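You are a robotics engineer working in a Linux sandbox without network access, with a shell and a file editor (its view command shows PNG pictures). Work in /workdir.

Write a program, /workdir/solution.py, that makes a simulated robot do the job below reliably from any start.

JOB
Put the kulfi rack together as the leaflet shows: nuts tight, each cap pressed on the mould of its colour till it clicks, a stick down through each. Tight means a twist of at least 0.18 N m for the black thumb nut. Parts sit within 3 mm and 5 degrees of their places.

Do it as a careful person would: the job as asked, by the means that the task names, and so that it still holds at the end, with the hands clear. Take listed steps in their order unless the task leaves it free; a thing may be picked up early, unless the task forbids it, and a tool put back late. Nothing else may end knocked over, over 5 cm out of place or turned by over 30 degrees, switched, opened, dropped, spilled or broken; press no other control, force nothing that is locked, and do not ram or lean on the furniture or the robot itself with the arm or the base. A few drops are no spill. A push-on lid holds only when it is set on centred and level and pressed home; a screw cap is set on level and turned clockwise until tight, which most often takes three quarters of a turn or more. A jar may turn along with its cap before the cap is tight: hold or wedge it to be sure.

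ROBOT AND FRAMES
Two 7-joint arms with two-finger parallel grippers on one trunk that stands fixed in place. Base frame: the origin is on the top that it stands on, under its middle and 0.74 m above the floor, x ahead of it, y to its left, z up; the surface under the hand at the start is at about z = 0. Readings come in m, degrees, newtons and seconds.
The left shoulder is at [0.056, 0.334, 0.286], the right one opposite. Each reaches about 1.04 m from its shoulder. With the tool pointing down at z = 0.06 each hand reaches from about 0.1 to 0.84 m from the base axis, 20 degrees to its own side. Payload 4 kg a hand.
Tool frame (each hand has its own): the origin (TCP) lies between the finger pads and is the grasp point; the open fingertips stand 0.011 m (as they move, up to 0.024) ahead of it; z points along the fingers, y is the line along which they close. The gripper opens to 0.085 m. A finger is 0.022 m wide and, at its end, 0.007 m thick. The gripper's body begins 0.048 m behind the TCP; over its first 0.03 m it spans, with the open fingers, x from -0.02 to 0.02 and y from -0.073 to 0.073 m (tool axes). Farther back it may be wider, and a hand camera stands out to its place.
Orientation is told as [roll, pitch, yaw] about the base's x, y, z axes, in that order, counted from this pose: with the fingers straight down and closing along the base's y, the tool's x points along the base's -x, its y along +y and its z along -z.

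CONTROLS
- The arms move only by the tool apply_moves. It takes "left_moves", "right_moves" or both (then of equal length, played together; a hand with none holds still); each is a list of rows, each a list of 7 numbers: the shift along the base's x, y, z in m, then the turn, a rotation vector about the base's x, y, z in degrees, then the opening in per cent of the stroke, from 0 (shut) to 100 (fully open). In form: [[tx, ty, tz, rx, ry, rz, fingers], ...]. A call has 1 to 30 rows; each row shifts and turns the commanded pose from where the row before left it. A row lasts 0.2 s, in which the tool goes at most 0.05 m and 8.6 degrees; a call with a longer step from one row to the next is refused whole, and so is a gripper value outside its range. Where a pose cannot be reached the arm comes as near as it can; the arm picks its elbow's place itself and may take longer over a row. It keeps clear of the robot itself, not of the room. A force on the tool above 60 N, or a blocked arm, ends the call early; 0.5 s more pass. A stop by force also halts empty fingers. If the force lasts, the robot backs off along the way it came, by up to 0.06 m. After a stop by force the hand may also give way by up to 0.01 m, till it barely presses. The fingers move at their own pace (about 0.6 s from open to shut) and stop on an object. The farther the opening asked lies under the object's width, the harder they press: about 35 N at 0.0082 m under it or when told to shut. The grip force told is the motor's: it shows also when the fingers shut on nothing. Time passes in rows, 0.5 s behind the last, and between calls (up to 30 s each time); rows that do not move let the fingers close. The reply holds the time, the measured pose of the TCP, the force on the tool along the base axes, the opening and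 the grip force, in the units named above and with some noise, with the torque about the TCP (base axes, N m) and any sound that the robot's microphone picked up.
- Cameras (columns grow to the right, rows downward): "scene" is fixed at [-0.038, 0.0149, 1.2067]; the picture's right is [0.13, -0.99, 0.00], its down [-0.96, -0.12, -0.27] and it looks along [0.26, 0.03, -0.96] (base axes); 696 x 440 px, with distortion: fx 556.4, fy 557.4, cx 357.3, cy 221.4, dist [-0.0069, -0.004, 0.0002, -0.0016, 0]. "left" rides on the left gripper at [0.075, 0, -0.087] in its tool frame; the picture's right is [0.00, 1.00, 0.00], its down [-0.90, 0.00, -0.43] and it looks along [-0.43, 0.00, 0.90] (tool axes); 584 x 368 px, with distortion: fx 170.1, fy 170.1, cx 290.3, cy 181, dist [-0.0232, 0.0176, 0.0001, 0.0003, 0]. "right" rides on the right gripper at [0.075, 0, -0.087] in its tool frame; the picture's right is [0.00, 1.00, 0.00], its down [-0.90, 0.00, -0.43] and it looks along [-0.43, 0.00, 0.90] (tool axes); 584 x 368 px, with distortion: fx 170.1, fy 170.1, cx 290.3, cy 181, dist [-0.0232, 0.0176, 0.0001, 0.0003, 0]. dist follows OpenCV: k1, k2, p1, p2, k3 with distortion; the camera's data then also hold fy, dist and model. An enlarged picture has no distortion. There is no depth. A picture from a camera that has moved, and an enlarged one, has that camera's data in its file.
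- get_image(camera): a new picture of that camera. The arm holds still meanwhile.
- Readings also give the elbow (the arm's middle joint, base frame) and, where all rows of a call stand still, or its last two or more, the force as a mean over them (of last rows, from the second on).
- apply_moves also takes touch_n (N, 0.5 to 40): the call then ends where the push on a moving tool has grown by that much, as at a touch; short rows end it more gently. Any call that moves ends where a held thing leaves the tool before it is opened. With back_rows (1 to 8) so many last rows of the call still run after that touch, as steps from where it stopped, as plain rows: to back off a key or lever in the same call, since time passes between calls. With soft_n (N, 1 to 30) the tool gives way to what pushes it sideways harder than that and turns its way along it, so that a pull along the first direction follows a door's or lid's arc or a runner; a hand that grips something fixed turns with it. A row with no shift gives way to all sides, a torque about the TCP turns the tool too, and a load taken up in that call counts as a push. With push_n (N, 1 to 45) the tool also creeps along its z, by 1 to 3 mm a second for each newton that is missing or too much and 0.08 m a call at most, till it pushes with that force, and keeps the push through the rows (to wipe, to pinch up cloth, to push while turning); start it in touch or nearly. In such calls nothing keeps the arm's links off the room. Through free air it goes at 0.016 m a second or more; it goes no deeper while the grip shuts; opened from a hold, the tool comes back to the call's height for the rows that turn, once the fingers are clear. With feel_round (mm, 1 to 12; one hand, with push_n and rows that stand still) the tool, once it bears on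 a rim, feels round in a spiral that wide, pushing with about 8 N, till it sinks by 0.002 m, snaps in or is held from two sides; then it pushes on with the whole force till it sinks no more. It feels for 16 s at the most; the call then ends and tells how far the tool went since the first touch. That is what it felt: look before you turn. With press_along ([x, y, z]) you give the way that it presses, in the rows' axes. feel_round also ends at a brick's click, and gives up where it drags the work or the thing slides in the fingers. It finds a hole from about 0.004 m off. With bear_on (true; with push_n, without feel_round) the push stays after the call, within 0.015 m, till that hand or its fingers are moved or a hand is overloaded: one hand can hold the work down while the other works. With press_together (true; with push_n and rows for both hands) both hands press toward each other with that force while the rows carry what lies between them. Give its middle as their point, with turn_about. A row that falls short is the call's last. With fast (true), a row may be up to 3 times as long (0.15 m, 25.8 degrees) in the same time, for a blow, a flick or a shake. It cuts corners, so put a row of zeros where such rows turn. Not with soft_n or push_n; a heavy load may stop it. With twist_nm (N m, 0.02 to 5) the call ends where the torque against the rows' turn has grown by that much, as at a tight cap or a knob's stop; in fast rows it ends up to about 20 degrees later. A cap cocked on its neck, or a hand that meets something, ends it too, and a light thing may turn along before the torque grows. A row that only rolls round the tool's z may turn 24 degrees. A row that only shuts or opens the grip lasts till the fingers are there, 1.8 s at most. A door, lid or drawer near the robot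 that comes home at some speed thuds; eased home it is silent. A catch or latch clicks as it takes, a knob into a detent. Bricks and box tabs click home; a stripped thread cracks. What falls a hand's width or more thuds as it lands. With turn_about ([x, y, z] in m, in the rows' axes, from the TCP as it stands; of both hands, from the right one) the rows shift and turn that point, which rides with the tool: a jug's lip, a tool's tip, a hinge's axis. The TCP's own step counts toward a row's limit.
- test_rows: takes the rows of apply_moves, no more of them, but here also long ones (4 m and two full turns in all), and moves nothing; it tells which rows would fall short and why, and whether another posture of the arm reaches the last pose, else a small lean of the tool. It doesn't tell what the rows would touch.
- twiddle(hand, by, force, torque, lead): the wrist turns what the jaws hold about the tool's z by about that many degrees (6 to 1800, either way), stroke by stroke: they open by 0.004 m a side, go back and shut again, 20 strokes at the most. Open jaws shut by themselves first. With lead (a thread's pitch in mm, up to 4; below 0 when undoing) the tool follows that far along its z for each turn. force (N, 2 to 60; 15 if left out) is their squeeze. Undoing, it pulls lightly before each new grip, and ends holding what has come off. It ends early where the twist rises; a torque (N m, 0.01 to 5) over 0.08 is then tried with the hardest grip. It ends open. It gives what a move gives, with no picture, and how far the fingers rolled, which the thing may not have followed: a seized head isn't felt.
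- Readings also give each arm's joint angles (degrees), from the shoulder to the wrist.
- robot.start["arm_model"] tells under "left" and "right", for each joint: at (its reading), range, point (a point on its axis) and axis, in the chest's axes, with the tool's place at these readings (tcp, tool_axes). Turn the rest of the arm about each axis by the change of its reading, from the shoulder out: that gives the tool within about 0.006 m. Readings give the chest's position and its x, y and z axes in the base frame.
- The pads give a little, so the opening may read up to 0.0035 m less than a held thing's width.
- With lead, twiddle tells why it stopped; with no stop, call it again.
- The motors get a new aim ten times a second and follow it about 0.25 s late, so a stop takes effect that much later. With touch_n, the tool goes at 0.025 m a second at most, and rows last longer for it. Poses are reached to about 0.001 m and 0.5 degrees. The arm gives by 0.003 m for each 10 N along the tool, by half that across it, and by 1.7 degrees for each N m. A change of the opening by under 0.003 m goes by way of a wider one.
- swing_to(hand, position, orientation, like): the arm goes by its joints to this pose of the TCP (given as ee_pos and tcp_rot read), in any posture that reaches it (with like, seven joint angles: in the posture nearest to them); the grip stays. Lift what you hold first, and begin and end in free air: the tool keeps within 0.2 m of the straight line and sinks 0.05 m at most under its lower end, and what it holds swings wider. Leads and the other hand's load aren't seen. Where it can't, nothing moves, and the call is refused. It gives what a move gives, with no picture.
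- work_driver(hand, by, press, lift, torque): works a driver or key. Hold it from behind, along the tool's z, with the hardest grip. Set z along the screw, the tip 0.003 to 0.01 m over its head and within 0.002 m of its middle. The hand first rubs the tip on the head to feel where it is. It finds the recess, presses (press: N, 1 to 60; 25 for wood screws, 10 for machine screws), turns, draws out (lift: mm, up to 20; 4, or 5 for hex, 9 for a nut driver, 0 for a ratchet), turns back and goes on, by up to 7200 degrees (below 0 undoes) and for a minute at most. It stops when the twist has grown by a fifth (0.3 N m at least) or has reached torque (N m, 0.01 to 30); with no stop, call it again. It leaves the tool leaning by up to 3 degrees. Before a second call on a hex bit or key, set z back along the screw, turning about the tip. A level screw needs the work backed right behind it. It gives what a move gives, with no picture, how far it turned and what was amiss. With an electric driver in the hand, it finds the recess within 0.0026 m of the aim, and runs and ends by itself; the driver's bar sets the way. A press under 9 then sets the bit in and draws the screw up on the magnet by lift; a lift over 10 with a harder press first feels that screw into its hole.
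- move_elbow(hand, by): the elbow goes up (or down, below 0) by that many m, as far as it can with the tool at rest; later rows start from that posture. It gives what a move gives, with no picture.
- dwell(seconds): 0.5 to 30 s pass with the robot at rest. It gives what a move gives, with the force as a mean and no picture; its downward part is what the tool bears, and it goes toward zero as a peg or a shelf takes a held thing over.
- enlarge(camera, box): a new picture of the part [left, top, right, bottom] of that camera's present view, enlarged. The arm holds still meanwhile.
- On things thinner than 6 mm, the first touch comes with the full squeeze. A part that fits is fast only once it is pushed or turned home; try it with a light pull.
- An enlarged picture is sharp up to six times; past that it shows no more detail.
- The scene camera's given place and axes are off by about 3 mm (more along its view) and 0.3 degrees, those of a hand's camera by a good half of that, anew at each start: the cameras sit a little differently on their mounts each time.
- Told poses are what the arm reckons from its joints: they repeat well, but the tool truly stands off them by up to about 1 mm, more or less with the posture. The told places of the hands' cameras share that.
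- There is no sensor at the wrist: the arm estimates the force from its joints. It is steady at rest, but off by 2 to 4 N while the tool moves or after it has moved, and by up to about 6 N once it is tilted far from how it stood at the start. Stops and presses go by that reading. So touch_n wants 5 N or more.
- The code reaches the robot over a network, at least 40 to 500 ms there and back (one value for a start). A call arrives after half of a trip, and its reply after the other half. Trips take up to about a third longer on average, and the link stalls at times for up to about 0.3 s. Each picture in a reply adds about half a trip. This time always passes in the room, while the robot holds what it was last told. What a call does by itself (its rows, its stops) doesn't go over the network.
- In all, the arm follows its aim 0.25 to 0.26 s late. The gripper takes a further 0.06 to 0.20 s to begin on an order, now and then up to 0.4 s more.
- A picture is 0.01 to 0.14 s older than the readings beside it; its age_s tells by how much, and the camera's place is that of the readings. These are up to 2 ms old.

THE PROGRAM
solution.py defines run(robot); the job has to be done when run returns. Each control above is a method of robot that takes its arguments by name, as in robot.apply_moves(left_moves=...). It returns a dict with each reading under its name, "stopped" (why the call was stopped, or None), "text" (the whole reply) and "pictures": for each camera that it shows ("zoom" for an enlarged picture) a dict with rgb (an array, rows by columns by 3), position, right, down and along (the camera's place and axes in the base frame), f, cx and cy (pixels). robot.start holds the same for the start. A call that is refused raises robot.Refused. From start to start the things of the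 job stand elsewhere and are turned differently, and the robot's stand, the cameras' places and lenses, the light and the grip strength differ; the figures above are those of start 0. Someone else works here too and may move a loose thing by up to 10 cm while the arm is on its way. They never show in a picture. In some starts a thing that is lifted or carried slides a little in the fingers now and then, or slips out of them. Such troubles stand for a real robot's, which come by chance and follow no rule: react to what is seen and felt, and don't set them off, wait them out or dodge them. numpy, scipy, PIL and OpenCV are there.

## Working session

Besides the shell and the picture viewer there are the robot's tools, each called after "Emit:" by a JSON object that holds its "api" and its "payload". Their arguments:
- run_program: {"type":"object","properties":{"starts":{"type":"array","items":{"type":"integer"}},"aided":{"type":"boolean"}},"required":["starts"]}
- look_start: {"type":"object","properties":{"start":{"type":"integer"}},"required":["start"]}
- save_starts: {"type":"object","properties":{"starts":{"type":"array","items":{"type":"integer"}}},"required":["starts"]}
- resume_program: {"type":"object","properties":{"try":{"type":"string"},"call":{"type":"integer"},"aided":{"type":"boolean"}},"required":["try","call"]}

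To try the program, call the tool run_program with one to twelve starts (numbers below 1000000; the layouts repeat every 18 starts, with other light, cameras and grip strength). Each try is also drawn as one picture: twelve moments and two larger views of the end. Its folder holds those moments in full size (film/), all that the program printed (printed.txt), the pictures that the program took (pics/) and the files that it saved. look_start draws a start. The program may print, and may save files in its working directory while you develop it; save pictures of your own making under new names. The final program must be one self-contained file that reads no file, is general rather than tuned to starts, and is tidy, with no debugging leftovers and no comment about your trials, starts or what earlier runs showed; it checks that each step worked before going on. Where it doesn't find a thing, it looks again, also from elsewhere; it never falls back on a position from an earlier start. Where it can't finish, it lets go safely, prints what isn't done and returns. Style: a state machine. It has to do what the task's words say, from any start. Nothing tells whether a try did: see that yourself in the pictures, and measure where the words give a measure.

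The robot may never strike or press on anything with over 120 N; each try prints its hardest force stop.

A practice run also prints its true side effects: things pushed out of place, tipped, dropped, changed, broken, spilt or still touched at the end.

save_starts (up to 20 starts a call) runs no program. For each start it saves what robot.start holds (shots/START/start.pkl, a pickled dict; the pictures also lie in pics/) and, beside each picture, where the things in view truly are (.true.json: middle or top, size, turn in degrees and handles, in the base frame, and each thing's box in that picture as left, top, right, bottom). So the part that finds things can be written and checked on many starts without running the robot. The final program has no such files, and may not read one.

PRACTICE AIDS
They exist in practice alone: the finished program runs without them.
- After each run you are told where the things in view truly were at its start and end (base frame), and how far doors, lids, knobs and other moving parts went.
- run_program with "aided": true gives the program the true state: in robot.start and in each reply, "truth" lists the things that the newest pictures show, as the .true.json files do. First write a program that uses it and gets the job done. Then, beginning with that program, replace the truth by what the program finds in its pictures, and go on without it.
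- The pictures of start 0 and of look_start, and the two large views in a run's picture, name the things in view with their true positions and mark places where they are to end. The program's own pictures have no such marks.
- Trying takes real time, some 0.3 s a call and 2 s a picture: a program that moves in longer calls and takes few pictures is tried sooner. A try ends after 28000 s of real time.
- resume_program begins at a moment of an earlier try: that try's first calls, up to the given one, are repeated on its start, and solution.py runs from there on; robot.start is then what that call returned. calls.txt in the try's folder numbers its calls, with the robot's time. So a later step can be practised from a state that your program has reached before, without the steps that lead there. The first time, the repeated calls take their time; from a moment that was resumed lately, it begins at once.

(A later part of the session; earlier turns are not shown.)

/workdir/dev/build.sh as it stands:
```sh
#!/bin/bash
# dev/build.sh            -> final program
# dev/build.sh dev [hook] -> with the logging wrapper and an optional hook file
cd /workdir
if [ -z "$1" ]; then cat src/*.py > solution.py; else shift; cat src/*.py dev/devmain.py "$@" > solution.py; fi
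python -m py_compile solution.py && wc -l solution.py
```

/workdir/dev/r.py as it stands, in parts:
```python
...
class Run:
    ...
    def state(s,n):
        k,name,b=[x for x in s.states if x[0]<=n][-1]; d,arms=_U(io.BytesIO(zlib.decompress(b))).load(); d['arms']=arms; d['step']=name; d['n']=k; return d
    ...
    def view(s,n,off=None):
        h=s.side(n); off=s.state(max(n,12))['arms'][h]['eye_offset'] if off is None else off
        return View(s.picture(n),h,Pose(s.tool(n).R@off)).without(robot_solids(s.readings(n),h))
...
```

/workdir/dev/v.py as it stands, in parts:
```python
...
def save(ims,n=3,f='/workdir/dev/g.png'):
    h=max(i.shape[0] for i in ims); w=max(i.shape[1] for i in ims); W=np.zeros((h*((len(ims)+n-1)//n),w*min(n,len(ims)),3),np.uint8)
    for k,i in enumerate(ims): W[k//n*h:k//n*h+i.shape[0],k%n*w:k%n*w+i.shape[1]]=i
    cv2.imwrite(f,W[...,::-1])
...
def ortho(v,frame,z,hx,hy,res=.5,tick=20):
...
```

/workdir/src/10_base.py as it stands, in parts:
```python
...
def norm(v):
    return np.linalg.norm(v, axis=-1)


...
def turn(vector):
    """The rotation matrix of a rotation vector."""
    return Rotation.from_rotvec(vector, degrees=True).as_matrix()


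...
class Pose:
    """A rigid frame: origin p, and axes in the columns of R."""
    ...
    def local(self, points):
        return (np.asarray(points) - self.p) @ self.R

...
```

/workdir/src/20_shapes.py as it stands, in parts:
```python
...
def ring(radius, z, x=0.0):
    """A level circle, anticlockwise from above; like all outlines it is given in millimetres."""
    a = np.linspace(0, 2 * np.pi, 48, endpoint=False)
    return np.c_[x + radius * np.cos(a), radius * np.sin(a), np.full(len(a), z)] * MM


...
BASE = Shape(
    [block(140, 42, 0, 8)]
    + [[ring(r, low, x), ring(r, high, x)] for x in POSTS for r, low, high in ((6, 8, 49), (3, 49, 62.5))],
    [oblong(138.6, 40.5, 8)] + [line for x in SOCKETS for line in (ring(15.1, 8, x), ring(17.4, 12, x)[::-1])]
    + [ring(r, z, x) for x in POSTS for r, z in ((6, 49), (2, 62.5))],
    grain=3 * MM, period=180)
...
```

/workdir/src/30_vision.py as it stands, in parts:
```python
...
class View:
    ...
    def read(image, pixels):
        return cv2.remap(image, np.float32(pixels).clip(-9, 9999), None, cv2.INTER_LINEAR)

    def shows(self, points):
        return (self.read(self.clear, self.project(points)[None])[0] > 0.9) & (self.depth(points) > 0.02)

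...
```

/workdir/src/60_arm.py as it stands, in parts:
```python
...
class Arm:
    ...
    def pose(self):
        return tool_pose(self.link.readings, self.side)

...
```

Emit:
{"api": "run_program", "payload": {"starts": [42,24], "aided": true}}

```text
start 42: the program ran to its end; ended at 204 s after 88 calls; force stops 0; side effects: none; picture: runs/044_start42/film.png
truly, at the start (base frame, m): kulfi rack base middle [0.276, -0.076, 0.031], turned -87.0 degrees; holed guide middle [0.173, -0.391, 0.022], turned -93.0 degrees; pink kulfi mould middle [-0.002, 0.185, 0.035], turned -106.0 degrees; bamboo stick middle [0.252, -0.284, 0.069], turned -93.0 degrees; green kulfi mould middle [0.218, 0.113, 0.039], turned 86.0 degrees; bamboo stick middle [0.25, -0.324, 0.069], turned -93.0 degrees; orange kulfi mould middle [0.216, 0.293, 0.039], turned 155.0 degrees; bamboo stick middle [0.252, -0.365, 0.069], turned -93.0 degrees; blue kulfi mould middle [0.178, -0.136, 0.035], turned -99.0 degrees; bamboo stick middle [0.247, -0.404, 0.069], turned -93.0 degrees; black thumb nut middle [0.314, -0.387, 0.013], turned -62.0 degrees; black thumb nut middle [0.299, -0.323, 0.013], turned -80.0 degrees; pink mould cap middle [0.292, 0.453, 0.012], turned 61.0 degrees; green mould cap middle [0.368, 0.238, 0.012], turned -88.0 degrees; orange mould cap middle [0.092, 0.075, 0.012], turned -13.0 degrees; blue mould cap middle [0.185, 0.209, 0.016], turned 37.0 degrees
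truly, at the end (base frame, m): kulfi rack base middle [0.276, -0.076, 0.031], turned -87.0 degrees; holed guide middle [0.275, -0.075, 0.051], turned 93.0 degrees; pink kulfi mould middle [-0.002, 0.185, 0.035], turned -106.0 degrees; bamboo stick middle [0.252, -0.284, 0.069], turned -93.0 degrees; green kulfi mould middle [0.218, 0.113, 0.039], turned 86.0 degrees; bamboo stick middle [0.25, -0.324, 0.069], turned -93.0 degrees; orange kulfi mould middle [0.216, 0.293, 0.039], turned 155.0 degrees; bamboo stick middle [0.252, -0.365, 0.069], turned -93.0 degrees; blue kulfi mould middle [0.178, -0.136, 0.035], turned -99.0 degrees; bamboo stick middle [0.247, -0.404, 0.069], turned -93.0 degrees; black thumb nut middle [0.314, -0.387, 0.013], turned -62.0 degrees; black thumb nut middle [0.299, -0.323, 0.013], turned -80.0 degrees; pink mould cap middle [0.292, 0.453, 0.012], turned 61.0 degrees; green mould cap middle [0.368, 0.238, 0.012], turned -88.0 degrees; orange mould cap middle [0.092, 0.075, 0.012], turned -13.0 degrees; blue mould cap middle [0.185, 0.209, 0.016], turned 37.0 degrees
aside -0.066 lean -25 right
The kulfi rack is put together.
t 204.2 calls 88 cpu 45

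start 24: the program ran to its end; ended at 203 s after 85 calls; force stops 0; side effects: none; picture: runs/044_start24/film.png
truly, at the start (base frame, m): kulfi rack base middle [0.276, -0.076, 0.031], turned -87.0 degrees; holed guide middle [0.173, -0.391, 0.022], turned -93.0 degrees; pink kulfi mould middle [-0.002, 0.185, 0.035], turned -106.0 degrees; bamboo stick middle [0.252, -0.284, 0.069], turned -93.0 degrees; green kulfi mould middle [0.218, 0.113, 0.039], turned 86.0 degrees; bamboo stick middle [0.25, -0.324, 0.069], turned -93.0 degrees; orange kulfi mould middle [0.216, 0.293, 0.039], turned 155.0 degrees; bamboo stick middle [0.252, -0.365, 0.069], turned -93.0 degrees; blue kulfi mould middle [0.178, -0.136, 0.035], turned -99.0 degrees; bamboo stick middle [0.247, -0.404, 0.069], turned -93.0 degrees; black thumb nut middle [0.314, -0.387, 0.013], turned -62.0 degrees; black thumb nut middle [0.299, -0.323, 0.013], turned -80.0 degrees; pink mould cap middle [0.292, 0.453, 0.012], turned 61.0 degrees; green mould cap middle [0.368, 0.238, 0.012], turned -88.0 degrees; orange mould cap middle [0.092, 0.075, 0.012], turned -13.0 degrees; blue mould cap middle [0.185, 0.209, 0.016], turned 37.0 degrees
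truly, at the end (base frame, m): kulfi rack base middle [0.276, -0.076, 0.031], turned -87.0 degrees; holed guide middle [0.276, -0.075, 0.051], turned 94.0 degrees; pink kulfi mould middle [-0.002, 0.185, 0.035], turned -106.0 degrees; bamboo stick middle [0.252, -0.284, 0.069], turned -93.0 degrees; green kulfi mould middle [0.218, 0.113, 0.039], turned 86.0 degrees; bamboo stick middle [0.25, -0.324, 0.069], turned -93.0 degrees; orange kulfi mould middle [0.216, 0.293, 0.039], turned 155.0 degrees; bamboo stick middle [0.252, -0.365, 0.069], turned -93.0 degrees; blue kulfi mould middle [0.178, -0.136, 0.035], turned -99.0 degrees; bamboo stick middle [0.247, -0.404, 0.069], turned -93.0 degrees; black thumb nut middle [0.314, -0.387, 0.013], turned -62.0 degrees; black thumb nut middle [0.299, -0.323, 0.013], turned -80.0 degrees; pink mould cap middle [0.292, 0.453, 0.012], turned 61.0 degrees; green mould cap middle [0.368, 0.238, 0.012], turned -88.0 degrees; orange mould cap middle [0.092, 0.075, 0.012], turned -13.0 degrees; blue mould cap middle [0.185, 0.209, 0.016], turned 37.0 degrees
aside -0.066 lean -25 right
The kulfi rack is put together.
t 202.8 calls 85 cpu 45
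```

```bash
cd /workdir; export OMP_NUM_THREADS=1; dev/build.sh dev; python dev/smoke.py 8 | tail -2; rm -rf /tmp/bak/src_044; cp -r src /tmp/bak/src_044; df -h /workdir | tail -1
```

```text
2105 solution.py
The kulfi rack is put together.
t 360.5999999999881 calls 480 cpu 22
/dev/vda        252G  7.8G   74G  10% /
```

Emit:
{"api": "run_program", "payload": {"starts": [84,85,86,87,88,89,90,91,92,93,94,95]}}

```text
start 84: the program ran to its end; ended at 971 s after 625 calls; force stops 0; side effects: none; picture: runs/045_start84/film.png
truly, at the start (base frame, m): kulfi rack base middle [0.354, -0.027, 0.031], turned -91.0 degrees; holed guide middle [0.284, -0.347, 0.022], turned -92.0 degrees; pink kulfi mould middle [0.103, 0.219, 0.035], turned 70.0 degrees; bamboo stick middle [0.363, -0.24, 0.069], turned -92.0 degrees; green kulfi mould middle [0.365, 0.514, 0.035], turned 15.0 degrees; bamboo stick middle [0.361, -0.28, 0.069], turned -92.0 degrees; orange kulfi mould middle [0.278, 0.32, 0.039], turned 176.0 degrees; bamboo stick middle [0.36, -0.32, 0.069], turned -92.0 degrees; blue kulfi mould middle [0.266, 0.102, 0.035], turned -6.0 degrees; bamboo stick middle [0.358, -0.36, 0.069], turned -92.0 degrees; black thumb nut middle [0.272, -0.148, 0.009], turned -59.0 degrees; black thumb nut middle [0.2, -0.393, 0.009], turned -13.0 degrees; pink mould cap middle [0.304, 0.245, 0.016], turned -8.0 degrees; green mould cap middle [0.508, 0.238, 0.012], turned -62.0 degrees; orange mould cap middle [0.592, 0.387, 0.012], turned -23.0 degrees; blue mould cap middle [0.186, 0.266, 0.012], turned 166.0 degrees
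truly, at the end (base frame, m): kulfi rack base middle [0.354, -0.029, 0.031], turned -91.0 degrees; holed guide middle [0.354, -0.028, 0.051], turned -92.0 degrees; pink kulfi mould middle [0.357, 0.059, 0.043], turned 144.0 degrees; bamboo stick middle [0.357, 0.058, 0.077], turned -100.0 degrees; green kulfi mould middle [0.355, 0.001, 0.043], turned -55.0 degrees; bamboo stick middle [0.355, 0.001, 0.077], turned -96.0 degrees; orange kulfi mould middle [0.354, -0.057, 0.043], turned 173.0 degrees; bamboo stick middle [0.354, -0.057, 0.077], turned -77.0 degrees; blue kulfi mould middle [0.353, -0.115, 0.043], turned -4.0 degrees; bamboo stick middle [0.352, -0.115, 0.077], turned -49.0 degrees; black thumb nut middle [0.357, 0.096, 0.062], turned -34.0 degrees; black thumb nut middle [0.351, -0.153, 0.062], turned -12.0 degrees; pink mould cap middle [0.357, 0.059, 0.082], turned -29.0 degrees; green mould cap middle [0.355, 0.001, 0.082], turned -96.0 degrees; orange mould cap middle [0.354, -0.057, 0.082], turned -46.0 degrees; blue mould cap middle [0.352, -0.115, 0.082], turned 123.0 degrees
[494s #258] reach: the green mould is not where it was expected
[801s #493] carry: the stick for the green cap is not in the fingers
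[897s #561] insert: the stick for the orange cap does not go down into its seat
[910s #577] insert: the stick for the orange cap does not go down into its seat
The kulfi rack is put together.
t 970.7 calls 625 cpu 132

start 85: the program ran to its end; ended at 795 s after 533 calls; force stops 0; side effects: none; picture: runs/045_start85/film.png
truly, at the start (base frame, m): kulfi rack base middle [0.359, -0.13, 0.031], turned -90.0 degrees; holed guide middle [0.275, -0.45, 0.022], turned -90.0 degrees; pink kulfi mould middle [0.264, -0.075, 0.035], turned 131.0 degrees; bamboo stick middle [0.349, -0.34, 0.069], turned -90.0 degrees; green kulfi mould middle [0.551, 0.289, 0.035], turned -100.0 degrees; bamboo stick middle [0.349, -0.38, 0.069], turned -90.0 degrees; orange kulfi mould middle [0.419, 0.061, 0.039], turned 25.0 degrees; bamboo stick middle [0.35, -0.42, 0.069], turned -90.0 degrees; blue kulfi mould middle [0.309, 0.278, 0.039], turned -47.0 degrees; bamboo stick middle [0.349, -0.46, 0.069], turned -90.0 degrees; black thumb nut middle [0.272, -0.252, 0.009], turned 100.0 degrees; black thumb nut middle [0.456, -0.669, 0.009], turned 34.0 degrees; pink mould cap middle [0.12, 0.128, 0.012], turned -88.0 degrees; green mould cap middle [0.211, 0.006, 0.012], turned 12.0 degrees; orange mould cap middle [0.297, 0.101, 0.016], turned -10.0 degrees; blue mould cap middle [0.188, 0.361, 0.012], turned 50.0 degrees
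truly, at the end (base frame, m): kulfi rack base middle [0.361, -0.125, 0.031], turned -91.0 degrees; holed guide middle [0.361, -0.124, 0.051], turned -90.0 degrees; pink kulfi mould middle [0.362, -0.037, 0.043], turned 130.0 degrees; bamboo stick middle [0.361, -0.038, 0.077], turned -95.0 degrees; green kulfi mould middle [0.361, -0.095, 0.043], turned -152.0 degrees; bamboo stick middle [0.361, -0.095, 0.077], turned -93.0 degrees; orange kulfi mould middle [0.36, -0.154, 0.043], turned 24.0 degrees; bamboo stick middle [0.361, -0.153, 0.077], turned -106.0 degrees; blue kulfi mould middle [0.359, -0.211, 0.043], turned -45.0 degrees; bamboo stick middle [0.359, -0.211, 0.077], turned -50.0 degrees; black thumb nut middle [0.362, 0.0, 0.062], turned 113.0 degrees; black thumb nut middle [0.36, -0.25, 0.062], turned 118.0 degrees; pink mould cap middle [0.361, -0.038, 0.082], turned -109.0 degrees; green mould cap middle [0.361, -0.095, 0.082], turned -13.0 degrees; orange mould cap middle [0.36, -0.154, 0.082], turned -24.0 degrees; blue mould cap middle [0.359, -0.211, 0.082], turned -20.0 degrees
The kulfi rack is put together.
t 794.6 calls 533 cpu 74

start 86: the program ran to its end; ended at 1079 s after 635 calls; force stops 0; side effects: none; picture: runs/045_start86/film.png
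truly, at the start (base frame, m): kulfi rack base middle [0.398, -0.144, 0.031], turned -89.0 degrees; holed guide middle [0.275, -0.45, 0.022], turned -90.0 degrees; pink kulfi mould middle [0.295, 0.168, 0.039], turned 140.0 degrees; bamboo stick middle [0.349, -0.34, 0.069], turned -90.0 degrees; green kulfi mould middle [0.396, 0.387, 0.035], turned 164.0 degrees; bamboo stick middle [0.349, -0.38, 0.069], turned -90.0 degrees; orange kulfi mould middle [0.141, 0.214, 0.035], turned 112.0 degrees; bamboo stick middle [0.35, -0.42, 0.069], turned -90.0 degrees; blue kulfi mould middle [0.378, 0.151, 0.039], turned -74.0 degrees; bamboo stick middle [0.349, -0.46, 0.069], turned -90.0 degrees; black thumb nut middle [0.499, -0.493, 0.009], turned 158.0 degrees; black thumb nut middle [0.483, -0.383, 0.009], turned -75.0 degrees; pink mould cap middle [0.285, -0.092, 0.012], turned -122.0 degrees; green mould cap middle [0.168, -0.239, 0.012], turned -127.0 degrees; orange mould cap middle [0.098, 0.117, 0.012], turned -144.0 degrees; blue mould cap middle [0.272, 0.393, 0.012], turned -104.0 degrees
truly, at the end (base frame, m): kulfi rack base middle [0.399, -0.146, 0.031], turned -90.0 degrees; holed guide middle [0.4, -0.145, 0.051], turned -90.0 degrees; pink kulfi mould middle [0.399, -0.058, 0.043], turned 122.0 degrees; bamboo stick middle [0.399, -0.058, 0.077], turned -101.0 degrees; green kulfi mould middle [0.4, -0.116, 0.043], turned 91.0 degrees; bamboo stick middle [0.4, -0.117, 0.077], turned -105.0 degrees; bamboo stick middle [0.4, -0.175, 0.077], turned -111.0 degrees; blue kulfi mould middle [0.401, -0.232, 0.043], turned -77.0 degrees; bamboo stick middle [0.401, -0.232, 0.077], turned -68.0 degrees; black thumb nut middle [0.4, -0.271, 0.062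], turned -148.0 degrees; black thumb nut middle [0.399, -0.021, 0.062], turned 1.0 degrees; pink mould cap middle [0.399, -0.058, 0.082], turned -127.0 degrees; green mould cap middle [0.4, -0.116, 0.082], turned -109.0 degrees; orange mould cap middle [0.4, -0.175, 0.082], turned -162.0 degrees; blue mould cap middle [0.401, -0.232, 0.082], turned -158.0 degrees; folded yellow t-shirt middle [0.184, -0.859, 0.03], turned -89.0 degrees
[666s #387] carry: the right arm was stopped: stopped in row 9 (right hand): the held thing left the tool; the commanded pose is now the measured one
The kulfi rack is put together.
t 1078.5 calls 635 cpu 212

start 87: the program ran to its end; ended at 981 s after 557 calls; force stops 0; side effects: none; picture: runs/045_start87/film.png
truly, at the start (base frame, m): kulfi rack base middle [0.334, -0.085, 0.031], turned -99.0 degrees; holed guide middle [0.238, -0.404, 0.022], turned -92.0 degrees; pink kulfi mould middle [0.243, 0.247, 0.039], turned -29.0 degrees; bamboo stick middle [0.316, -0.297, 0.069], turned -92.0 degrees; green kulfi mould middle [0.303, 0.45, 0.035], turned -132.0 degrees; bamboo stick middle [0.314, -0.337, 0.069], turned -92.0 degrees; orange kulfi mould middle [0.447, 0.238, 0.035], turned 175.0 degrees; bamboo stick middle [0.316, -0.378, 0.069], turned -92.0 degrees; blue kulfi mould middle [0.37, 0.319, 0.039], turned -15.0 degrees; bamboo stick middle [0.311, -0.417, 0.069], turned -92.0 degrees; black thumb nut middle [0.444, -0.401, 0.009], turned -157.0 degrees; black thumb nut middle [0.138, -0.364, 0.009], turned -19.0 degrees; pink mould cap middle [0.071, 0.235, 0.012], turned -47.0 degrees; green mould cap middle [0.088, -0.183, 0.012], turned -38.0 degrees; orange mould cap middle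 [0.153, 0.39, 0.012], turned -171.0 degrees; blue mould cap middle [0.184, 0.044, 0.012], turned 25.0 degrees
truly, at the end (base frame, m): kulfi rack base middle [0.335, -0.083, 0.031], turned -100.0 degrees; holed guide middle [0.335, -0.083, 0.051], turned 80.0 degrees; pink kulfi mould middle [0.35, 0.003, 0.043], turned -53.0 degrees; bamboo stick middle [0.35, 0.002, 0.077], turned -88.0 degrees; green kulfi mould middle [0.34, -0.054, 0.043], turned 130.0 degrees; bamboo stick middle [0.34, -0.054, 0.077], turned -94.0 degrees; orange kulfi mould middle [0.33, -0.112, 0.043], turned 126.0 degrees; bamboo stick middle [0.33, -0.112, 0.077], turned -105.0 degrees; blue kulfi mould middle [0.319, -0.169, 0.043], turned -76.0 degrees; bamboo stick middle [0.32, -0.168, 0.077], turned -53.0 degrees; black thumb nut middle [0.356, 0.04, 0.062], turned -56.0 degrees; black thumb nut middle [0.313, -0.206, 0.062], turned -63.0 degrees; pink mould cap middle [0.35, 0.003, 0.082], turned -41.0 degrees; green mould cap middle [0.34, -0.054, 0.082], turned -52.0 degrees; orange mould cap middle [0.33, -0.112, 0.082], turned -143.0 degrees; blue mould cap middle [0.319, -0.169, 0.082], turned -1.0 degrees
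The kulfi rack is put together.
t 981.1 calls 557 cpu 84

start 88: the program ran to its end; ended at 1029 s after 565 calls; force stops 0; side effects: none; picture: runs/045_start88/film.png
truly, at the start (base frame, m): kulfi rack base middle [0.306, -0.111, 0.031], turned -129.0 degrees; holed guide middle [0.275, -0.44, 0.022], turned -89.0 degrees; pink kulfi mould middle [0.417, 0.084, 0.039], turned 144.0 degrees; bamboo stick middle [0.347, -0.328, 0.069], turned -89.0 degrees; green kulfi mould middle [0.226, 0.341, 0.035], turned -23.0 degrees; bamboo stick middle [0.347, -0.368, 0.069], turned -89.0 degrees; orange kulfi mould middle [0.507, 0.287, 0.035], turned 164.0 degrees; bamboo stick middle [0.352, -0.409, 0.069], turned -89.0 degrees; blue kulfi mould middle [0.349, 0.306, 0.039], turned -118.0 degrees; bamboo stick middle [0.349, -0.448, 0.069], turned -89.0 degrees; black thumb nut middle [0.144, -0.307, 0.009], turned -55.0 degrees; black thumb nut middle [0.463, -0.658, 0.009], turned 123.0 degrees; pink mould cap middle [0.501, 0.178, 0.012], turned 43.0 degrees; green mould cap middle [0.285, 0.128, 0.016], turned -81.0 degrees; orange mould cap middle [0.187, 0.087, 0.012], turned 131.0 degrees; blue mould cap middle [0.392, 0.393, 0.012], turned -162.0 degrees
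truly, at the end (base frame, m): kulfi rack base middle [0.303, -0.113, 0.031], turned -130.0 degrees; holed guide middle [0.304, -0.112, 0.051], turned 51.0 degrees; pink kulfi mould middle [0.359, -0.045, 0.043], turned 136.0 degrees; bamboo stick middle [0.358, -0.045, 0.077], turned -95.0 degrees; green kulfi mould middle [0.321, -0.09, 0.043], turned -51.0 degrees; bamboo stick middle [0.321, -0.09, 0.077], turned -101.0 degrees; orange kulfi mould middle [0.286, -0.135, 0.043], turned 180.0 degrees; bamboo stick middle [0.286, -0.134, 0.077], turned -91.0 degrees; blue kulfi mould middle [0.249, -0.18, 0.043], turned 157.0 degrees; bamboo stick middle [0.249, -0.179, 0.077], turned -32.0 degrees; black thumb nut middle [0.383, -0.017, 0.062], turned -123.0 degrees; black thumb nut middle [0.224, -0.209, 0.062], turned -132.0 degrees; pink mould cap middle [0.359, -0.045, 0.082], turned 19.0 degrees; green mould cap middle [0.321, -0.09, 0.082], turned -84.0 degrees; orange mould cap middle [0.286, -0.135, 0.082], turned 107.0 degrees; blue mould cap middle [0.249, -0.18, 0.082], turned 127.0 degrees
The kulfi rack is put together.
t 1029.3 calls 565 cpu 79

start 89: the program ran to its end; ended at 981 s after 551 calls; force stops 0; side effects: none; picture: runs/045_start89/film.png
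truly, at the start (base frame, m): kulfi rack base middle [0.265, -0.175, 0.031], turned 121.0 degrees; holed guide middle [0.225, -0.5, 0.022], turned -90.0 degrees; pink kulfi mould middle [0.456, 0.094, 0.035], turned 5.0 degrees; bamboo stick middle [0.299, -0.389, 0.069], turned -90.0 degrees; green kulfi mould middle [0.231, 0.246, 0.039], turned -89.0 degrees; bamboo stick middle [0.299, -0.43, 0.069], turned -90.0 degrees; orange kulfi mould middle [0.132, 0.136, 0.035], turned -88.0 degrees; bamboo stick middle [0.302, -0.47, 0.069], turned -90.0 degrees; blue kulfi mould middle [0.324, 0.229, 0.039], turned 71.0 degrees; bamboo stick middle [0.299, -0.51, 0.069], turned -90.0 degrees; black thumb nut middle [0.439, -0.52, 0.009], turned -8.0 degrees; black thumb nut middle [0.357, -0.462, 0.013], turned 72.0 degrees; pink mould cap middle [0.043, 0.214, 0.012], turned 12.0 degrees; green mould cap middle [0.266, 0.02, 0.016], turned 18.0 degrees; orange mould cap middle [0.448, 0.174, 0.012], turned -114.0 degrees; blue mould cap middle [0.294, 0.145, 0.016], turned -117.0 degrees
truly, at the end (base frame, m): kulfi rack base middle [0.265, -0.179, 0.031], turned 120.0 degrees; holed guide middle [0.265, -0.179, 0.051], turned 121.0 degrees; pink kulfi mould middle [0.22, -0.104, 0.043], turned -20.0 degrees; bamboo stick middle [0.22, -0.103, 0.077], turned -85.0 degrees; green kulfi mould middle [0.25, -0.155, 0.043], turned -82.0 degrees; bamboo stick middle [0.249, -0.155, 0.077], turned -98.0 degrees; orange kulfi mould middle [0.279, -0.205, 0.043], turned -91.0 degrees; bamboo stick middle [0.279, -0.205, 0.077], turned -111.0 degrees; blue kulfi mould middle [0.309, -0.254, 0.043], turned 36.0 degrees; bamboo stick middle [0.309, -0.253, 0.077],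 turned -41.0 degrees; black thumb nut middle [0.329, -0.287, 0.062], turned 32.0 degrees; black thumb nut middle [0.202, -0.071, 0.062], turned -169.0 degrees; pink mould cap middle [0.22, -0.104, 0.082], turned 90.0 degrees; green mould cap middle [0.25, -0.155, 0.082], turned 4.0 degrees; orange mould cap middle [0.279, -0.205, 0.082], turned -146.0 degrees; blue mould cap middle [0.309, -0.254, 0.082], turned -150.0 degrees
The kulfi rack is put together.
t 980.7 calls 551 cpu 73

start 90: the program ran to its end; ended at 840 s after 539 calls; force stops 0; side effects: none; picture: runs/045_start90/film.png
truly, at the start (base frame, m): kulfi rack base middle [0.194, -0.028, 0.031], turned -66.0 degrees; holed guide middle [0.275, -0.35, 0.022], turned -90.0 degrees; pink kulfi mould middle [0.378, 0.309, 0.039], turned 41.0 degrees; bamboo stick middle [0.349, -0.24, 0.069], turned -90.0 degrees; green kulfi mould middle [0.491, 0.211, 0.035], turned -60.0 degrees; bamboo stick middle [0.349, -0.28, 0.069], turned -90.0 degrees; orange kulfi mould middle [0.32, 0.174, 0.039], turned -134.0 degrees; bamboo stick middle [0.353, -0.32, 0.069], turned -90.0 degrees; blue kulfi mould middle [0.509, 0.343, 0.035], turned 102.0 degrees; bamboo stick middle [0.349, -0.36, 0.069], turned -90.0 degrees; black thumb nut middle [0.49, -0.551, 0.009], turned 94.0 degrees; black thumb nut middle [0.161, -0.285, 0.009], turned -124.0 degrees; pink mould cap middle [0.196, 0.457, 0.012], turned 95.0 degrees; green mould cap middle [0.351, 0.036, 0.012], turned -75.0 degrees; orange mould cap middle [0.16, 0.162, 0.012], turned -178.0 degrees; blue mould cap middle [0.146, 0.271, 0.012], turned 78.0 degrees
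truly, at the end (base frame, m): kulfi rack base middle [0.198, -0.033, 0.031], turned -67.0 degrees; holed guide middle [0.198, -0.033, 0.051], turned -67.0 degrees; pink kulfi mould middle [0.163, 0.047, 0.043], turned -23.0 degrees; bamboo stick middle [0.163, 0.047, 0.077], turned -80.0 degrees; green kulfi mould middle [0.186, -0.006, 0.043], turned -105.0 degrees; bamboo stick middle [0.186, -0.007, 0.077], turned -86.0 degrees; orange kulfi mould middle [0.208, -0.06, 0.043], turned -158.0 degrees; bamboo stick middle [0.208, -0.06, 0.077], turned -80.0 degrees; blue kulfi mould middle [0.232, -0.113, 0.043], turned 42.0 degrees; bamboo stick middle [0.231, -0.113, 0.077], turned -37.0 degrees; black thumb nut middle [0.246, -0.148, 0.062], turned -169.0 degrees; black thumb nut middle [0.149, 0.083, 0.062], turned -44.0 degrees; pink mould cap middle [0.164, 0.047, 0.082], turned -16.0 degrees; green mould cap middle [0.186, -0.006, 0.082], turned -73.0 degrees; orange mould cap middle [0.208, -0.06, 0.082], turned -177.0 degrees; blue mould cap middle [0.232, -0.113, 0.082], turned 151.0 degrees
The kulfi rack is put together.
t 839.9 calls 539 cpu 74

start 91: the program ran to its end; ended at 1073 s after 580 calls; force stops 0; side effects: none; picture: runs/045_start91/film.png
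truly, at the start (base frame, m): kulfi rack base middle [0.387, 0.063, 0.031], turned 92.0 degrees; holed guide middle [0.267, -0.255, 0.022], turned -90.0 degrees; pink kulfi mould middle [0.317, 0.47, 0.039], turned -119.0 degrees; bamboo stick middle [0.342, -0.145, 0.069], turned -90.0 degrees; green kulfi mould middle [0.143, 0.389, 0.035], turned 10.0 degrees; bamboo stick middle [0.342, -0.185, 0.069], turned -90.0 degrees; orange kulfi mould middle [0.282, 0.199, 0.035], turned -111.0 degrees; bamboo stick middle [0.345, -0.226, 0.069], turned -90.0 degrees; blue kulfi mould middle [0.171, 0.304, 0.035], turned 13.0 degrees; bamboo stick middle [0.341, -0.265, 0.069], turned -90.0 degrees; black thumb nut middle [0.393, -0.258, 0.013], turned 92.0 degrees; black thumb nut middle [0.501, -0.286, 0.009], turned 9.0 degrees; pink mould cap middle [0.186, 0.211, 0.012], turned 94.0 degrees; green mould cap middle [0.178, 0.532, 0.012], turned -45.0 degrees; orange mould cap middle [0.558, 0.509, 0.012], turned 19.0 degrees; blue mould cap middle [0.236, 0.084, 0.012], turned 125.0 degrees
truly, at the end (base frame, m): kulfi rack base middle [0.387, 0.061, 0.031], turned 91.0 degrees; holed guide middle [0.388, 0.06, 0.051], turned -89.0 degrees; pink kulfi mould middle [0.386, 0.147, 0.043], turned 167.0 degrees; bamboo stick middle [0.386, 0.146, 0.077], turned -66.0 degrees; green kulfi mould middle [0.388, 0.089, 0.043], turned 27.0 degrees; bamboo stick middle [0.388, 0.089, 0.077], turned -101.0 degrees; orange kulfi mould middle [0.389, 0.031, 0.043], turned -117.0 degrees; bamboo stick middle [0.389, 0.03, 0.077], turned -88.0 degrees; blue kulfi mould middle [0.39, -0.027, 0.043], turned 46.0 degrees; bamboo stick middle [0.39, -0.027, 0.077], turned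 -66.0 degrees; black thumb nut middle [0.385, 0.186, 0.062], turned 103.0 degrees; black thumb nut middle [0.39, -0.064, 0.062], turned 78.0 degrees; pink mould cap middle [0.386, 0.147, 0.082], turned 89.0 degrees; green mould cap middle [0.388, 0.089, 0.082], turned -115.0 degrees; orange mould cap middle [0.389, 0.031, 0.082], turned -43.0 degrees; blue mould cap middle [0.39, -0.027, 0.082], turned 128.0 degrees
[174s #72] grasp: the right arm was stopped: stopped in row 4 (right hand): the held thing left the tool; the commanded pose is now the measured one
The kulfi rack is put together.
t 1072.8 calls 580 cpu 108

start 92: the program ran to its end; ended at 873 s after 550 calls; force stops 0; side effects: none; picture: runs/045_start92/film.png
truly, at the start (base frame, m): kulfi rack base middle [0.303, -0.084, 0.031], turned -93.0 degrees; holed guide middle [0.215, -0.399, 0.022], turned -95.0 degrees; pink kulfi mould middle [0.351, 0.238, 0.039], turned 32.0 degrees; bamboo stick middle [0.298, -0.295, 0.069], turned -95.0 degrees; green kulfi mould middle [0.462, 0.182, 0.035], turned -173.0 degrees; bamboo stick middle [0.295, -0.335, 0.069], turned -95.0 degrees; orange kulfi mould middle [0.201, -0.022, 0.035], turned -121.0 degrees; bamboo stick middle [0.295, -0.376, 0.069], turned -95.0 degrees; blue kulfi mould middle [0.113, 0.131, 0.035], turned 171.0 degrees; bamboo stick middle [0.288, -0.415, 0.069], turned -95.0 degrees; black thumb nut middle [0.294, -0.526, 0.013], turned 28.0 degrees; black thumb nut middle [0.457, -0.492, 0.009], turned -179.0 degrees; pink mould cap middle [0.072, 0.224, 0.012], turned 21.0 degrees; green mould cap middle [0.237, 0.195, 0.016], turned -149.0 degrees; orange mould cap middle [0.24, 0.421, 0.012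], turned -57.0 degrees; blue mould cap middle [0.55, 0.268, 0.012], turned -37.0 degrees
truly, at the end (base frame, m): kulfi rack base middle [0.3, -0.085, 0.031], turned -93.0 degrees; holed guide middle [0.301, -0.085, 0.051], turned -93.0 degrees; pink kulfi mould middle [0.305, 0.003, 0.043], turned -8.0 degrees; bamboo stick middle [0.305, 0.002, 0.077], turned -87.0 degrees; green kulfi mould middle [0.302, -0.056, 0.043], turned 146.0 degrees; bamboo stick middle [0.303, -0.055, 0.077], turned -87.0 degrees; orange kulfi mould middle [0.299, -0.113, 0.043], turned -128.0 degrees; bamboo stick middle [0.299, -0.114, 0.077], turned -80.0 degrees; blue kulfi mould middle [0.296, -0.172, 0.043], turned 140.0 degrees; bamboo stick middle [0.297, -0.171, 0.077], turned -41.0 degrees; black thumb nut middle [0.294, -0.21, 0.062], turned 119.0 degrees; black thumb nut middle [0.306, 0.04, 0.062], turned -68.0 degrees; pink mould cap middle [0.305, 0.003, 0.082], turned 117.0 degrees; green mould cap middle [0.302, -0.056, 0.082], turned -161.0 degrees; orange mould cap middle [0.299, -0.113, 0.082], turned -46.0 degrees; blue mould cap middle [0.296, -0.172, 0.082], turned -46.0 degrees
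The kulfi rack is put together.
t 873.5 calls 550 cpu 75

start 93: the program ran to its end; ended at 957 s after 591 calls; force stops 0; side effects: none; picture: runs/045_start93/film.png
truly, at the start (base frame, m): kulfi rack base middle [0.328, 0.217, 0.031], turned -77.0 degrees; holed guide middle [0.225, -0.1, 0.022], turned -90.0 degrees; pink kulfi mould middle [0.12, 0.431, 0.035], turned -75.0 degrees; bamboo stick middle [0.299, 0.01, 0.069], turned -90.0 degrees; green kulfi mould middle [0.453, 0.534, 0.035], turned 56.0 degrees; bamboo stick middle [0.299, -0.03, 0.069], turned -90.0 degrees; orange kulfi mould middle [0.162, 0.242, 0.035], turned -113.0 degrees; bamboo stick middle [0.3, -0.07, 0.069], turned -90.0 degrees; blue kulfi mould middle [0.207, 0.53, 0.039], turned -84.0 degrees; bamboo stick middle [0.299, -0.11, 0.069], turned -90.0 degrees; black thumb nut middle [0.452, -0.095, 0.009], turned 18.0 degrees; black thumb nut middle [0.426, -0.246, 0.009], turned -161.0 degrees; pink mould cap middle [0.443, 0.739, 0.012], turned 147.0 degrees; green mould cap middle [0.196, 0.35, 0.012], turned -15.0 degrees; orange mould cap middle [0.325, 0.488, 0.016], turned -122.0 degrees; blue mould cap middle [0.072, 0.636, 0.012], turned 127.0 degrees
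truly, at the end (base frame, m): kulfi rack base middle [0.328, 0.216, 0.031], turned -76.0 degrees; holed guide middle [0.327, 0.215, 0.051], turned -76.0 degrees; pink kulfi mould middle [0.307, 0.299, 0.043], turned -53.0 degrees; bamboo stick middle [0.307, 0.299, 0.077], turned -58.0 degrees; green kulfi mould middle [0.32, 0.243, 0.043], turned 106.0 degrees; bamboo stick middle [0.321, 0.243, 0.077], turned -70.0 degrees; orange kulfi mould middle [0.334, 0.187, 0.043], turned -50.0 degrees; bamboo stick middle [0.335, 0.187, 0.077], turned -49.0 degrees; blue kulfi mould middle [0.348, 0.131, 0.043], turned 174.0 degrees; bamboo stick middle [0.349, 0.13, 0.077], turned -79.0 degrees; black thumb nut middle [0.298, 0.337, 0.062], turned 94.0 degrees; black thumb nut middle [0.358, 0.094, 0.062], turned -103.0 degrees; pink mould cap middle [0.307, 0.299, 0.082], turned 103.0 degrees; green mould cap middle [0.32, 0.243, 0.082], turned -13.0 degrees; orange mould cap middle [0.334, 0.187, 0.082], turned 176.0 degrees; blue mould cap middle [0.348, 0.131, 0.082], turned 22.0 degrees
[283s #138] reach: the second nut is not where it was expected
The kulfi rack is put together.
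t 957.4 calls 591 cpu 114

start 94: the program ran to its end; ended at 1121 s after 626 calls; force stops 0; side effects: none; picture: runs/045_start94/film.png
truly, at the start (base frame, m): kulfi rack base middle [0.149, -0.125, 0.031], turned -91.0 degrees; holed guide middle [0.231, -0.441, 0.022], turned -92.0 degrees; pink kulfi mould middle [0.172, 0.168, 0.035], turned 34.0 degrees; bamboo stick middle [0.31, -0.334, 0.069], turned -92.0 degrees; green kulfi mould middle [0.252, 0.166, 0.039], turned 105.0 degrees; bamboo stick middle [0.308, -0.374, 0.069], turned -92.0 degrees; orange kulfi mould middle [0.444, 0.18, 0.035], turned -33.0 degrees; bamboo stick middle [0.31, -0.415, 0.069], turned -92.0 degrees; blue kulfi mould middle [0.239, 0.245, 0.039], turned -17.0 degrees; bamboo stick middle [0.305, -0.454, 0.069], turned -92.0 degrees; black thumb nut middle [0.326, -0.555, 0.013], turned -58.0 degrees; black thumb nut middle [0.304, -0.643, 0.009], turned -140.0 degrees; pink mould cap middle [0.417, 0.321, 0.012], turned 77.0 degrees; green mould cap middle [0.321, -0.144, 0.012], turned 155.0 degrees; orange mould cap middle [0.233, 0.402, 0.012], turned 37.0 degrees; blue mould cap middle [0.248, 0.005, 0.012], turned -7.0 degrees
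truly, at the end (base frame, m): kulfi rack base middle [0.148, -0.126, 0.031], turned -92.0 degrees; holed guide middle [0.148, -0.126, 0.051], turned 88.0 degrees; bamboo stick middle [0.152, -0.039, 0.077], turned -83.0 degrees; bamboo stick middle [0.15, -0.097, 0.077], turned -80.0 degrees; orange kulfi mould middle [0.147, -0.156, 0.043], turned -72.0 degrees; bamboo stick middle [0.147, -0.156, 0.077], turned -76.0 degrees; blue kulfi mould middle [0.144, -0.213, 0.043], turned 61.0 degrees; bamboo stick middle [0.145, -0.213, 0.077], turned -54.0 degrees; black thumb nut middle [0.153, -0.001, 0.062], turned 106.0 degrees; black thumb nut middle [0.143, -0.251, 0.062], turned -39.0 degrees; pink mould cap middle [0.152, -0.04, 0.082], turned 15.0 degrees; green mould cap middle [0.149, -0.098, 0.082], turned 137.0 degrees; orange mould cap middle [0.147, -0.156, 0.082], turned 37.0 degrees; blue mould cap middle [0.144, -0.213, 0.082], turned -3.0 degrees; folded yellow t-shirt middle [0.134, -0.859, 0.03], turned -89.0 degrees; folded yellow t-shirt middle [0.137, -0.855, 0.01], turned -91.0 degrees
The kulfi rack is put together.
t 1121.4 calls 626 cpu 104

start 95: the program ran to its end; ended at 980 s after 555 calls; force stops 0; side effects: none; picture: runs/045_start95/film.png
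truly, at the start (base frame, m): kulfi rack base middle [0.313, 0.079, 0.031], turned -180.0 degrees; holed guide middle [0.275, -0.357, 0.022], turned -86.0 degrees; pink kulfi mould middle [0.496, 0.239, 0.035], turned 57.0 degrees; bamboo stick middle [0.341, -0.241, 0.069], turned -86.0 degrees; green kulfi mould middle [0.127, 0.195, 0.035], turned -125.0 degrees; bamboo stick middle [0.344, -0.281, 0.069], turned -86.0 degrees; orange kulfi mould middle [0.399, -0.072, 0.035], turned 126.0 degrees; bamboo stick middle [0.348, -0.321, 0.069], turned -86.0 degrees; blue kulfi mould middle [0.5, 0.341, 0.035], turned -101.0 degrees; bamboo stick middle [0.35, -0.361, 0.069], turned -86.0 degrees; black thumb nut middle [0.265, -0.163, 0.009], turned 165.0 degrees; black thumb nut middle [0.409, -0.363, 0.013], turned 28.0 degrees; pink mould cap middle [0.339, 0.386, 0.016], turned 144.0 degrees; green mould cap middle [0.166, 0.356, 0.012], turned -130.0 degrees; orange mould cap middle [0.353, 0.51, 0.012], turned 67.0 degrees; blue mould cap middle [0.199, -0.048, 0.012], turned -52.0 degrees
truly, at the end (base frame, m): kulfi rack base middle [0.315, 0.08, 0.031], turned 179.0 degrees; holed guide middle [0.316, 0.08, 0.051], turned -1.0 degrees; pink kulfi mould middle [0.403, 0.078, 0.043], turned 52.0 degrees; bamboo stick middle [0.402, 0.078, 0.077], turned -93.0 degrees; green kulfi mould middle [0.345, 0.08, 0.043], turned -155.0 degrees; bamboo stick middle [0.345, 0.08, 0.077], turned -82.0 degrees; orange kulfi mould middle [0.287, 0.08, 0.043], turned 122.0 degrees; bamboo stick middle [0.287, 0.08, 0.077], turned -85.0 degrees; blue kulfi mould middle [0.228, 0.082, 0.043], turned -128.0 degrees; bamboo stick middle [0.228, 0.082, 0.077], turned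 -16.0 degrees; black thumb nut middle [0.44, 0.078, 0.062], turned -111.0 degrees; black thumb nut middle [0.19, 0.082, 0.062], turned -171.0 degrees; pink mould cap middle [0.403, 0.078, 0.082], turned 121.0 degrees; green mould cap middle [0.345, 0.08, 0.082], turned -128.0 degrees; orange mould cap middle [0.287, 0.08, 0.082], turned -9.0 degrees; blue mould cap middle [0.228, 0.082, 0.082], turned -44.0 degrees
The kulfi rack is put together.
t 979.6 calls 555 cpu 76
```

View /workdir/runs/045_start91/film.png

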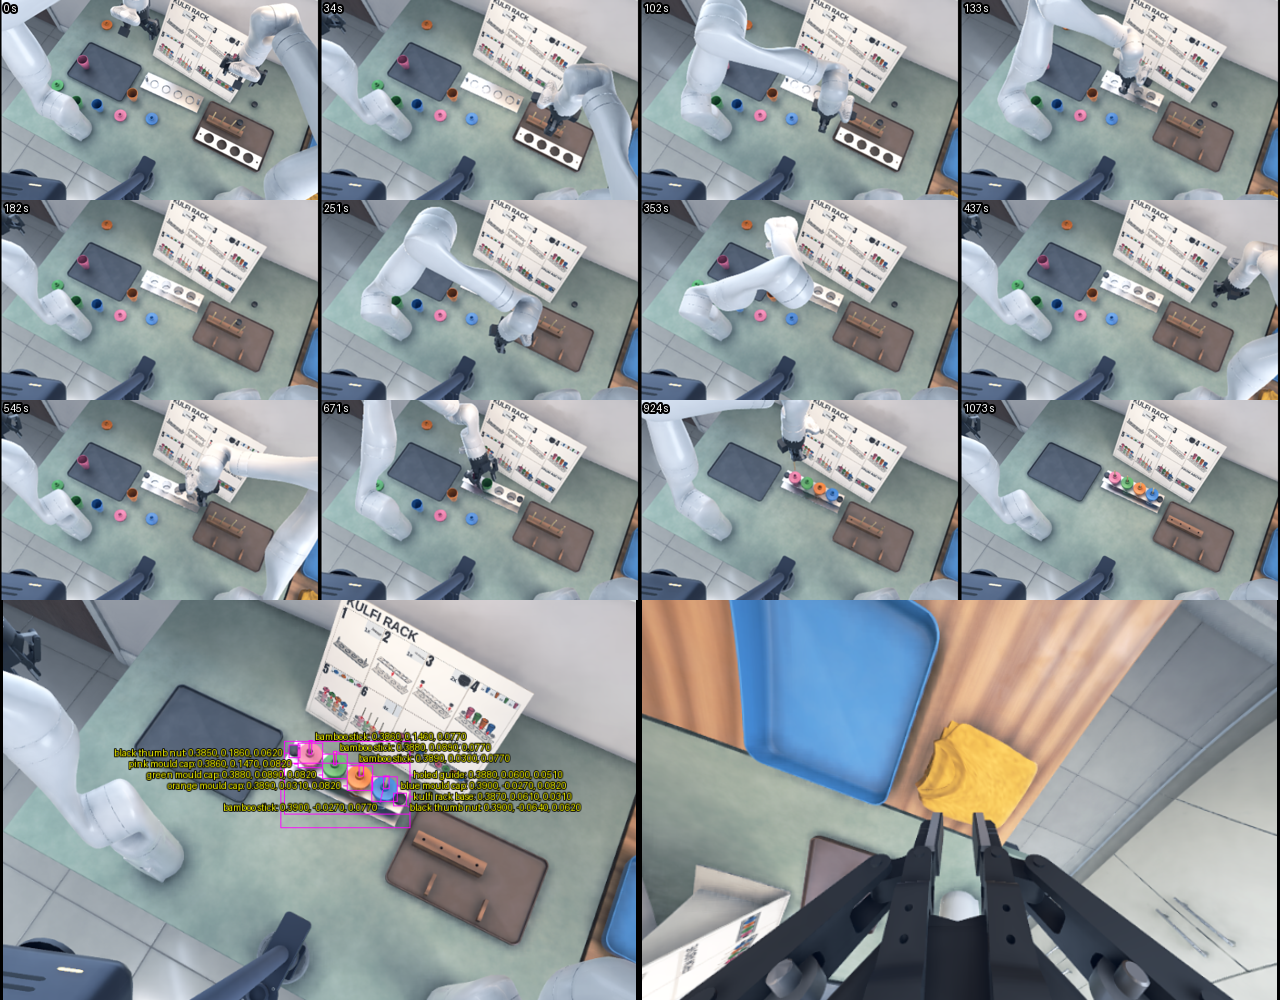

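```bash
cd /workdir; ls; ls dev/*.png | head -30; ls runs/045_start91 runs/045_start91/film
```

```text
__pycache__
dev
pics
runs
shots
solution.py
src
start0
dev/g.png
dev/g2.png
dev/g_0.png
dev/g_1.png
dev/g_STICK.png
dev/g_cap.png
dev/g_mould.png
dev/g_nut.png
dev/m0.png
dev/m1.png
dev/m2.png
runs/045_start91:
calls.txt
film
film.png
log.txt
pics
printed.txt
rec.pkl
solution.py

runs/045_start91/film:
00_0s.png
01_34s.png
02_102s.png
03_133s.png
04_182s.png
05_251s.png
06_353s.png
07_437s.png
08_545s.png
09_671s.png
10_924s.png
11_1073s.png
```

Emit:
{"api": "look_start", "payload": {"start": 91}}

```text
t: 0.0
left_ee_pos: [0.4087, 0.211, 0.3352]
left_tcp_rot: [0.0, -0.1, 0.3]
left_contact_force: [0.0, 0.0, 0.0]
left_ft_torque: [0.0, 0.0, 0.0]
left_width: 0.0851
left_gripper_force: 0.1
left_joint angles: [-5.6, 9.9, -29.0, 91.7, 4.9, 79.5, 155.8]
left_elbow: [0.1279, 0.343, 0.7011]
right_ee_pos: [0.4313, -0.1582, 0.2835]
right_tcp_rot: [-0.2, -0.1, -0.2]
right_contact_force: [0.0, 0.0, 0.0]
right_ft_torque: [0.0, 0.0, 0.0]
right_width: 0.0851
right_gripper_force: 0.0
right_joint angles: [-4.2, 19.6, -39.7, 92.0, 13.1, 73.1, 142.1]
right_elbow: [0.1972, -0.347, 0.6839]
chest position: [0.0003, 0.0, 0.286]
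chest axes: [[1.0, 0.0004, 0.0], [-0.0004, 1.0, 0.0], [0.0, 0.0, 1.0]]
pictures: runs/046_start91/pics/000_scene.png, runs/046_start91/pics/000_right.png, runs/046_start91/pics/000_left.png
```

```bash
cd /workdir; export OMP_NUM_THREADS=1; cat > /tmp/q7.py <<'EOF'
exec(open('/workdir/dev/r.py').read())
ims=[]
for d in ('045_start91','045_start85','045_start89'):
    R=Run(d); tb=R.state(40)['table']; ns=[n for n in R.pic if 8<n<31]
    V=[R.view(n) for n in ns]; P=tb.rack.pose(BASE.lines[0])
    V.sort(key=lambda v:-v.shows(P).mean()+norm(v.camera.p-tb.rack.pose.p))
    ims+=[ortho(v,tb.rack.pose,8,160,60,tick=500) for v in V[:2]]
save(ims,2)
EOF
python /tmp/q7.py
```

```text
(no output)
```

View /workdir/dev/g.png

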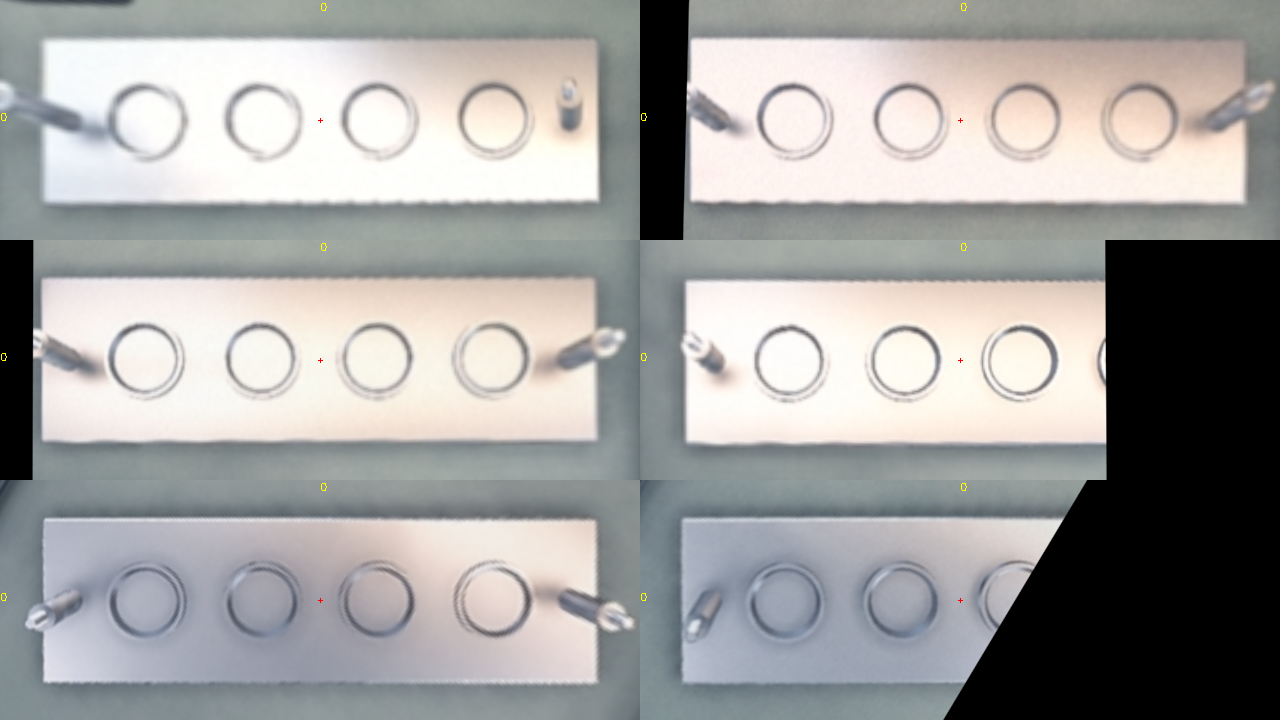

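```bash
cd /workdir; export OMP_NUM_THREADS=1; cat > /tmp/q8.py <<'EOF'
exec(open('/workdir/dev/r.py').read())
ims=[]
for d in [f'040_start{k}' for k in range(72,84)]+[f'045_start{k}' for k in range(84,90)]:
    R=Run(d); tb=R.state(40)['table']; L=tb.groups[0][0].pose
    F=L@Pose([0,-.003,.1325],turn(X*np.degrees(np.arctan2(265,186))))@Pose([.15,.06,0])
    P=F(ring(50,0)); best=None
    for n in list(R.pic)[:130]:
        p=R.calls[n][2]['pictures']['zoom']; cam=Pose(p['position'],np.transpose([p[k] for k in('right','down','along')])); l=cam.local(P); u=l[:,:2]/l[:,2:]*p['f']+(p['cx'],p['cy'])
        if l[:,2].min()>.05 and u.min()>0 and u[:,0].max()<580:
            v=R.view(n); s=v.shows(P).mean()**4*cv2.contourArea(np.float32(u))
            if not best or s>best[0]: best=s,v
    ims.append(ortho(best[1],F,0,70,70,res=.7,tick=500) if best else np.zeros((200,200,3),np.uint8))
save(ims,6)
EOF
python /tmp/q8.py
```

```text
(no output)
```

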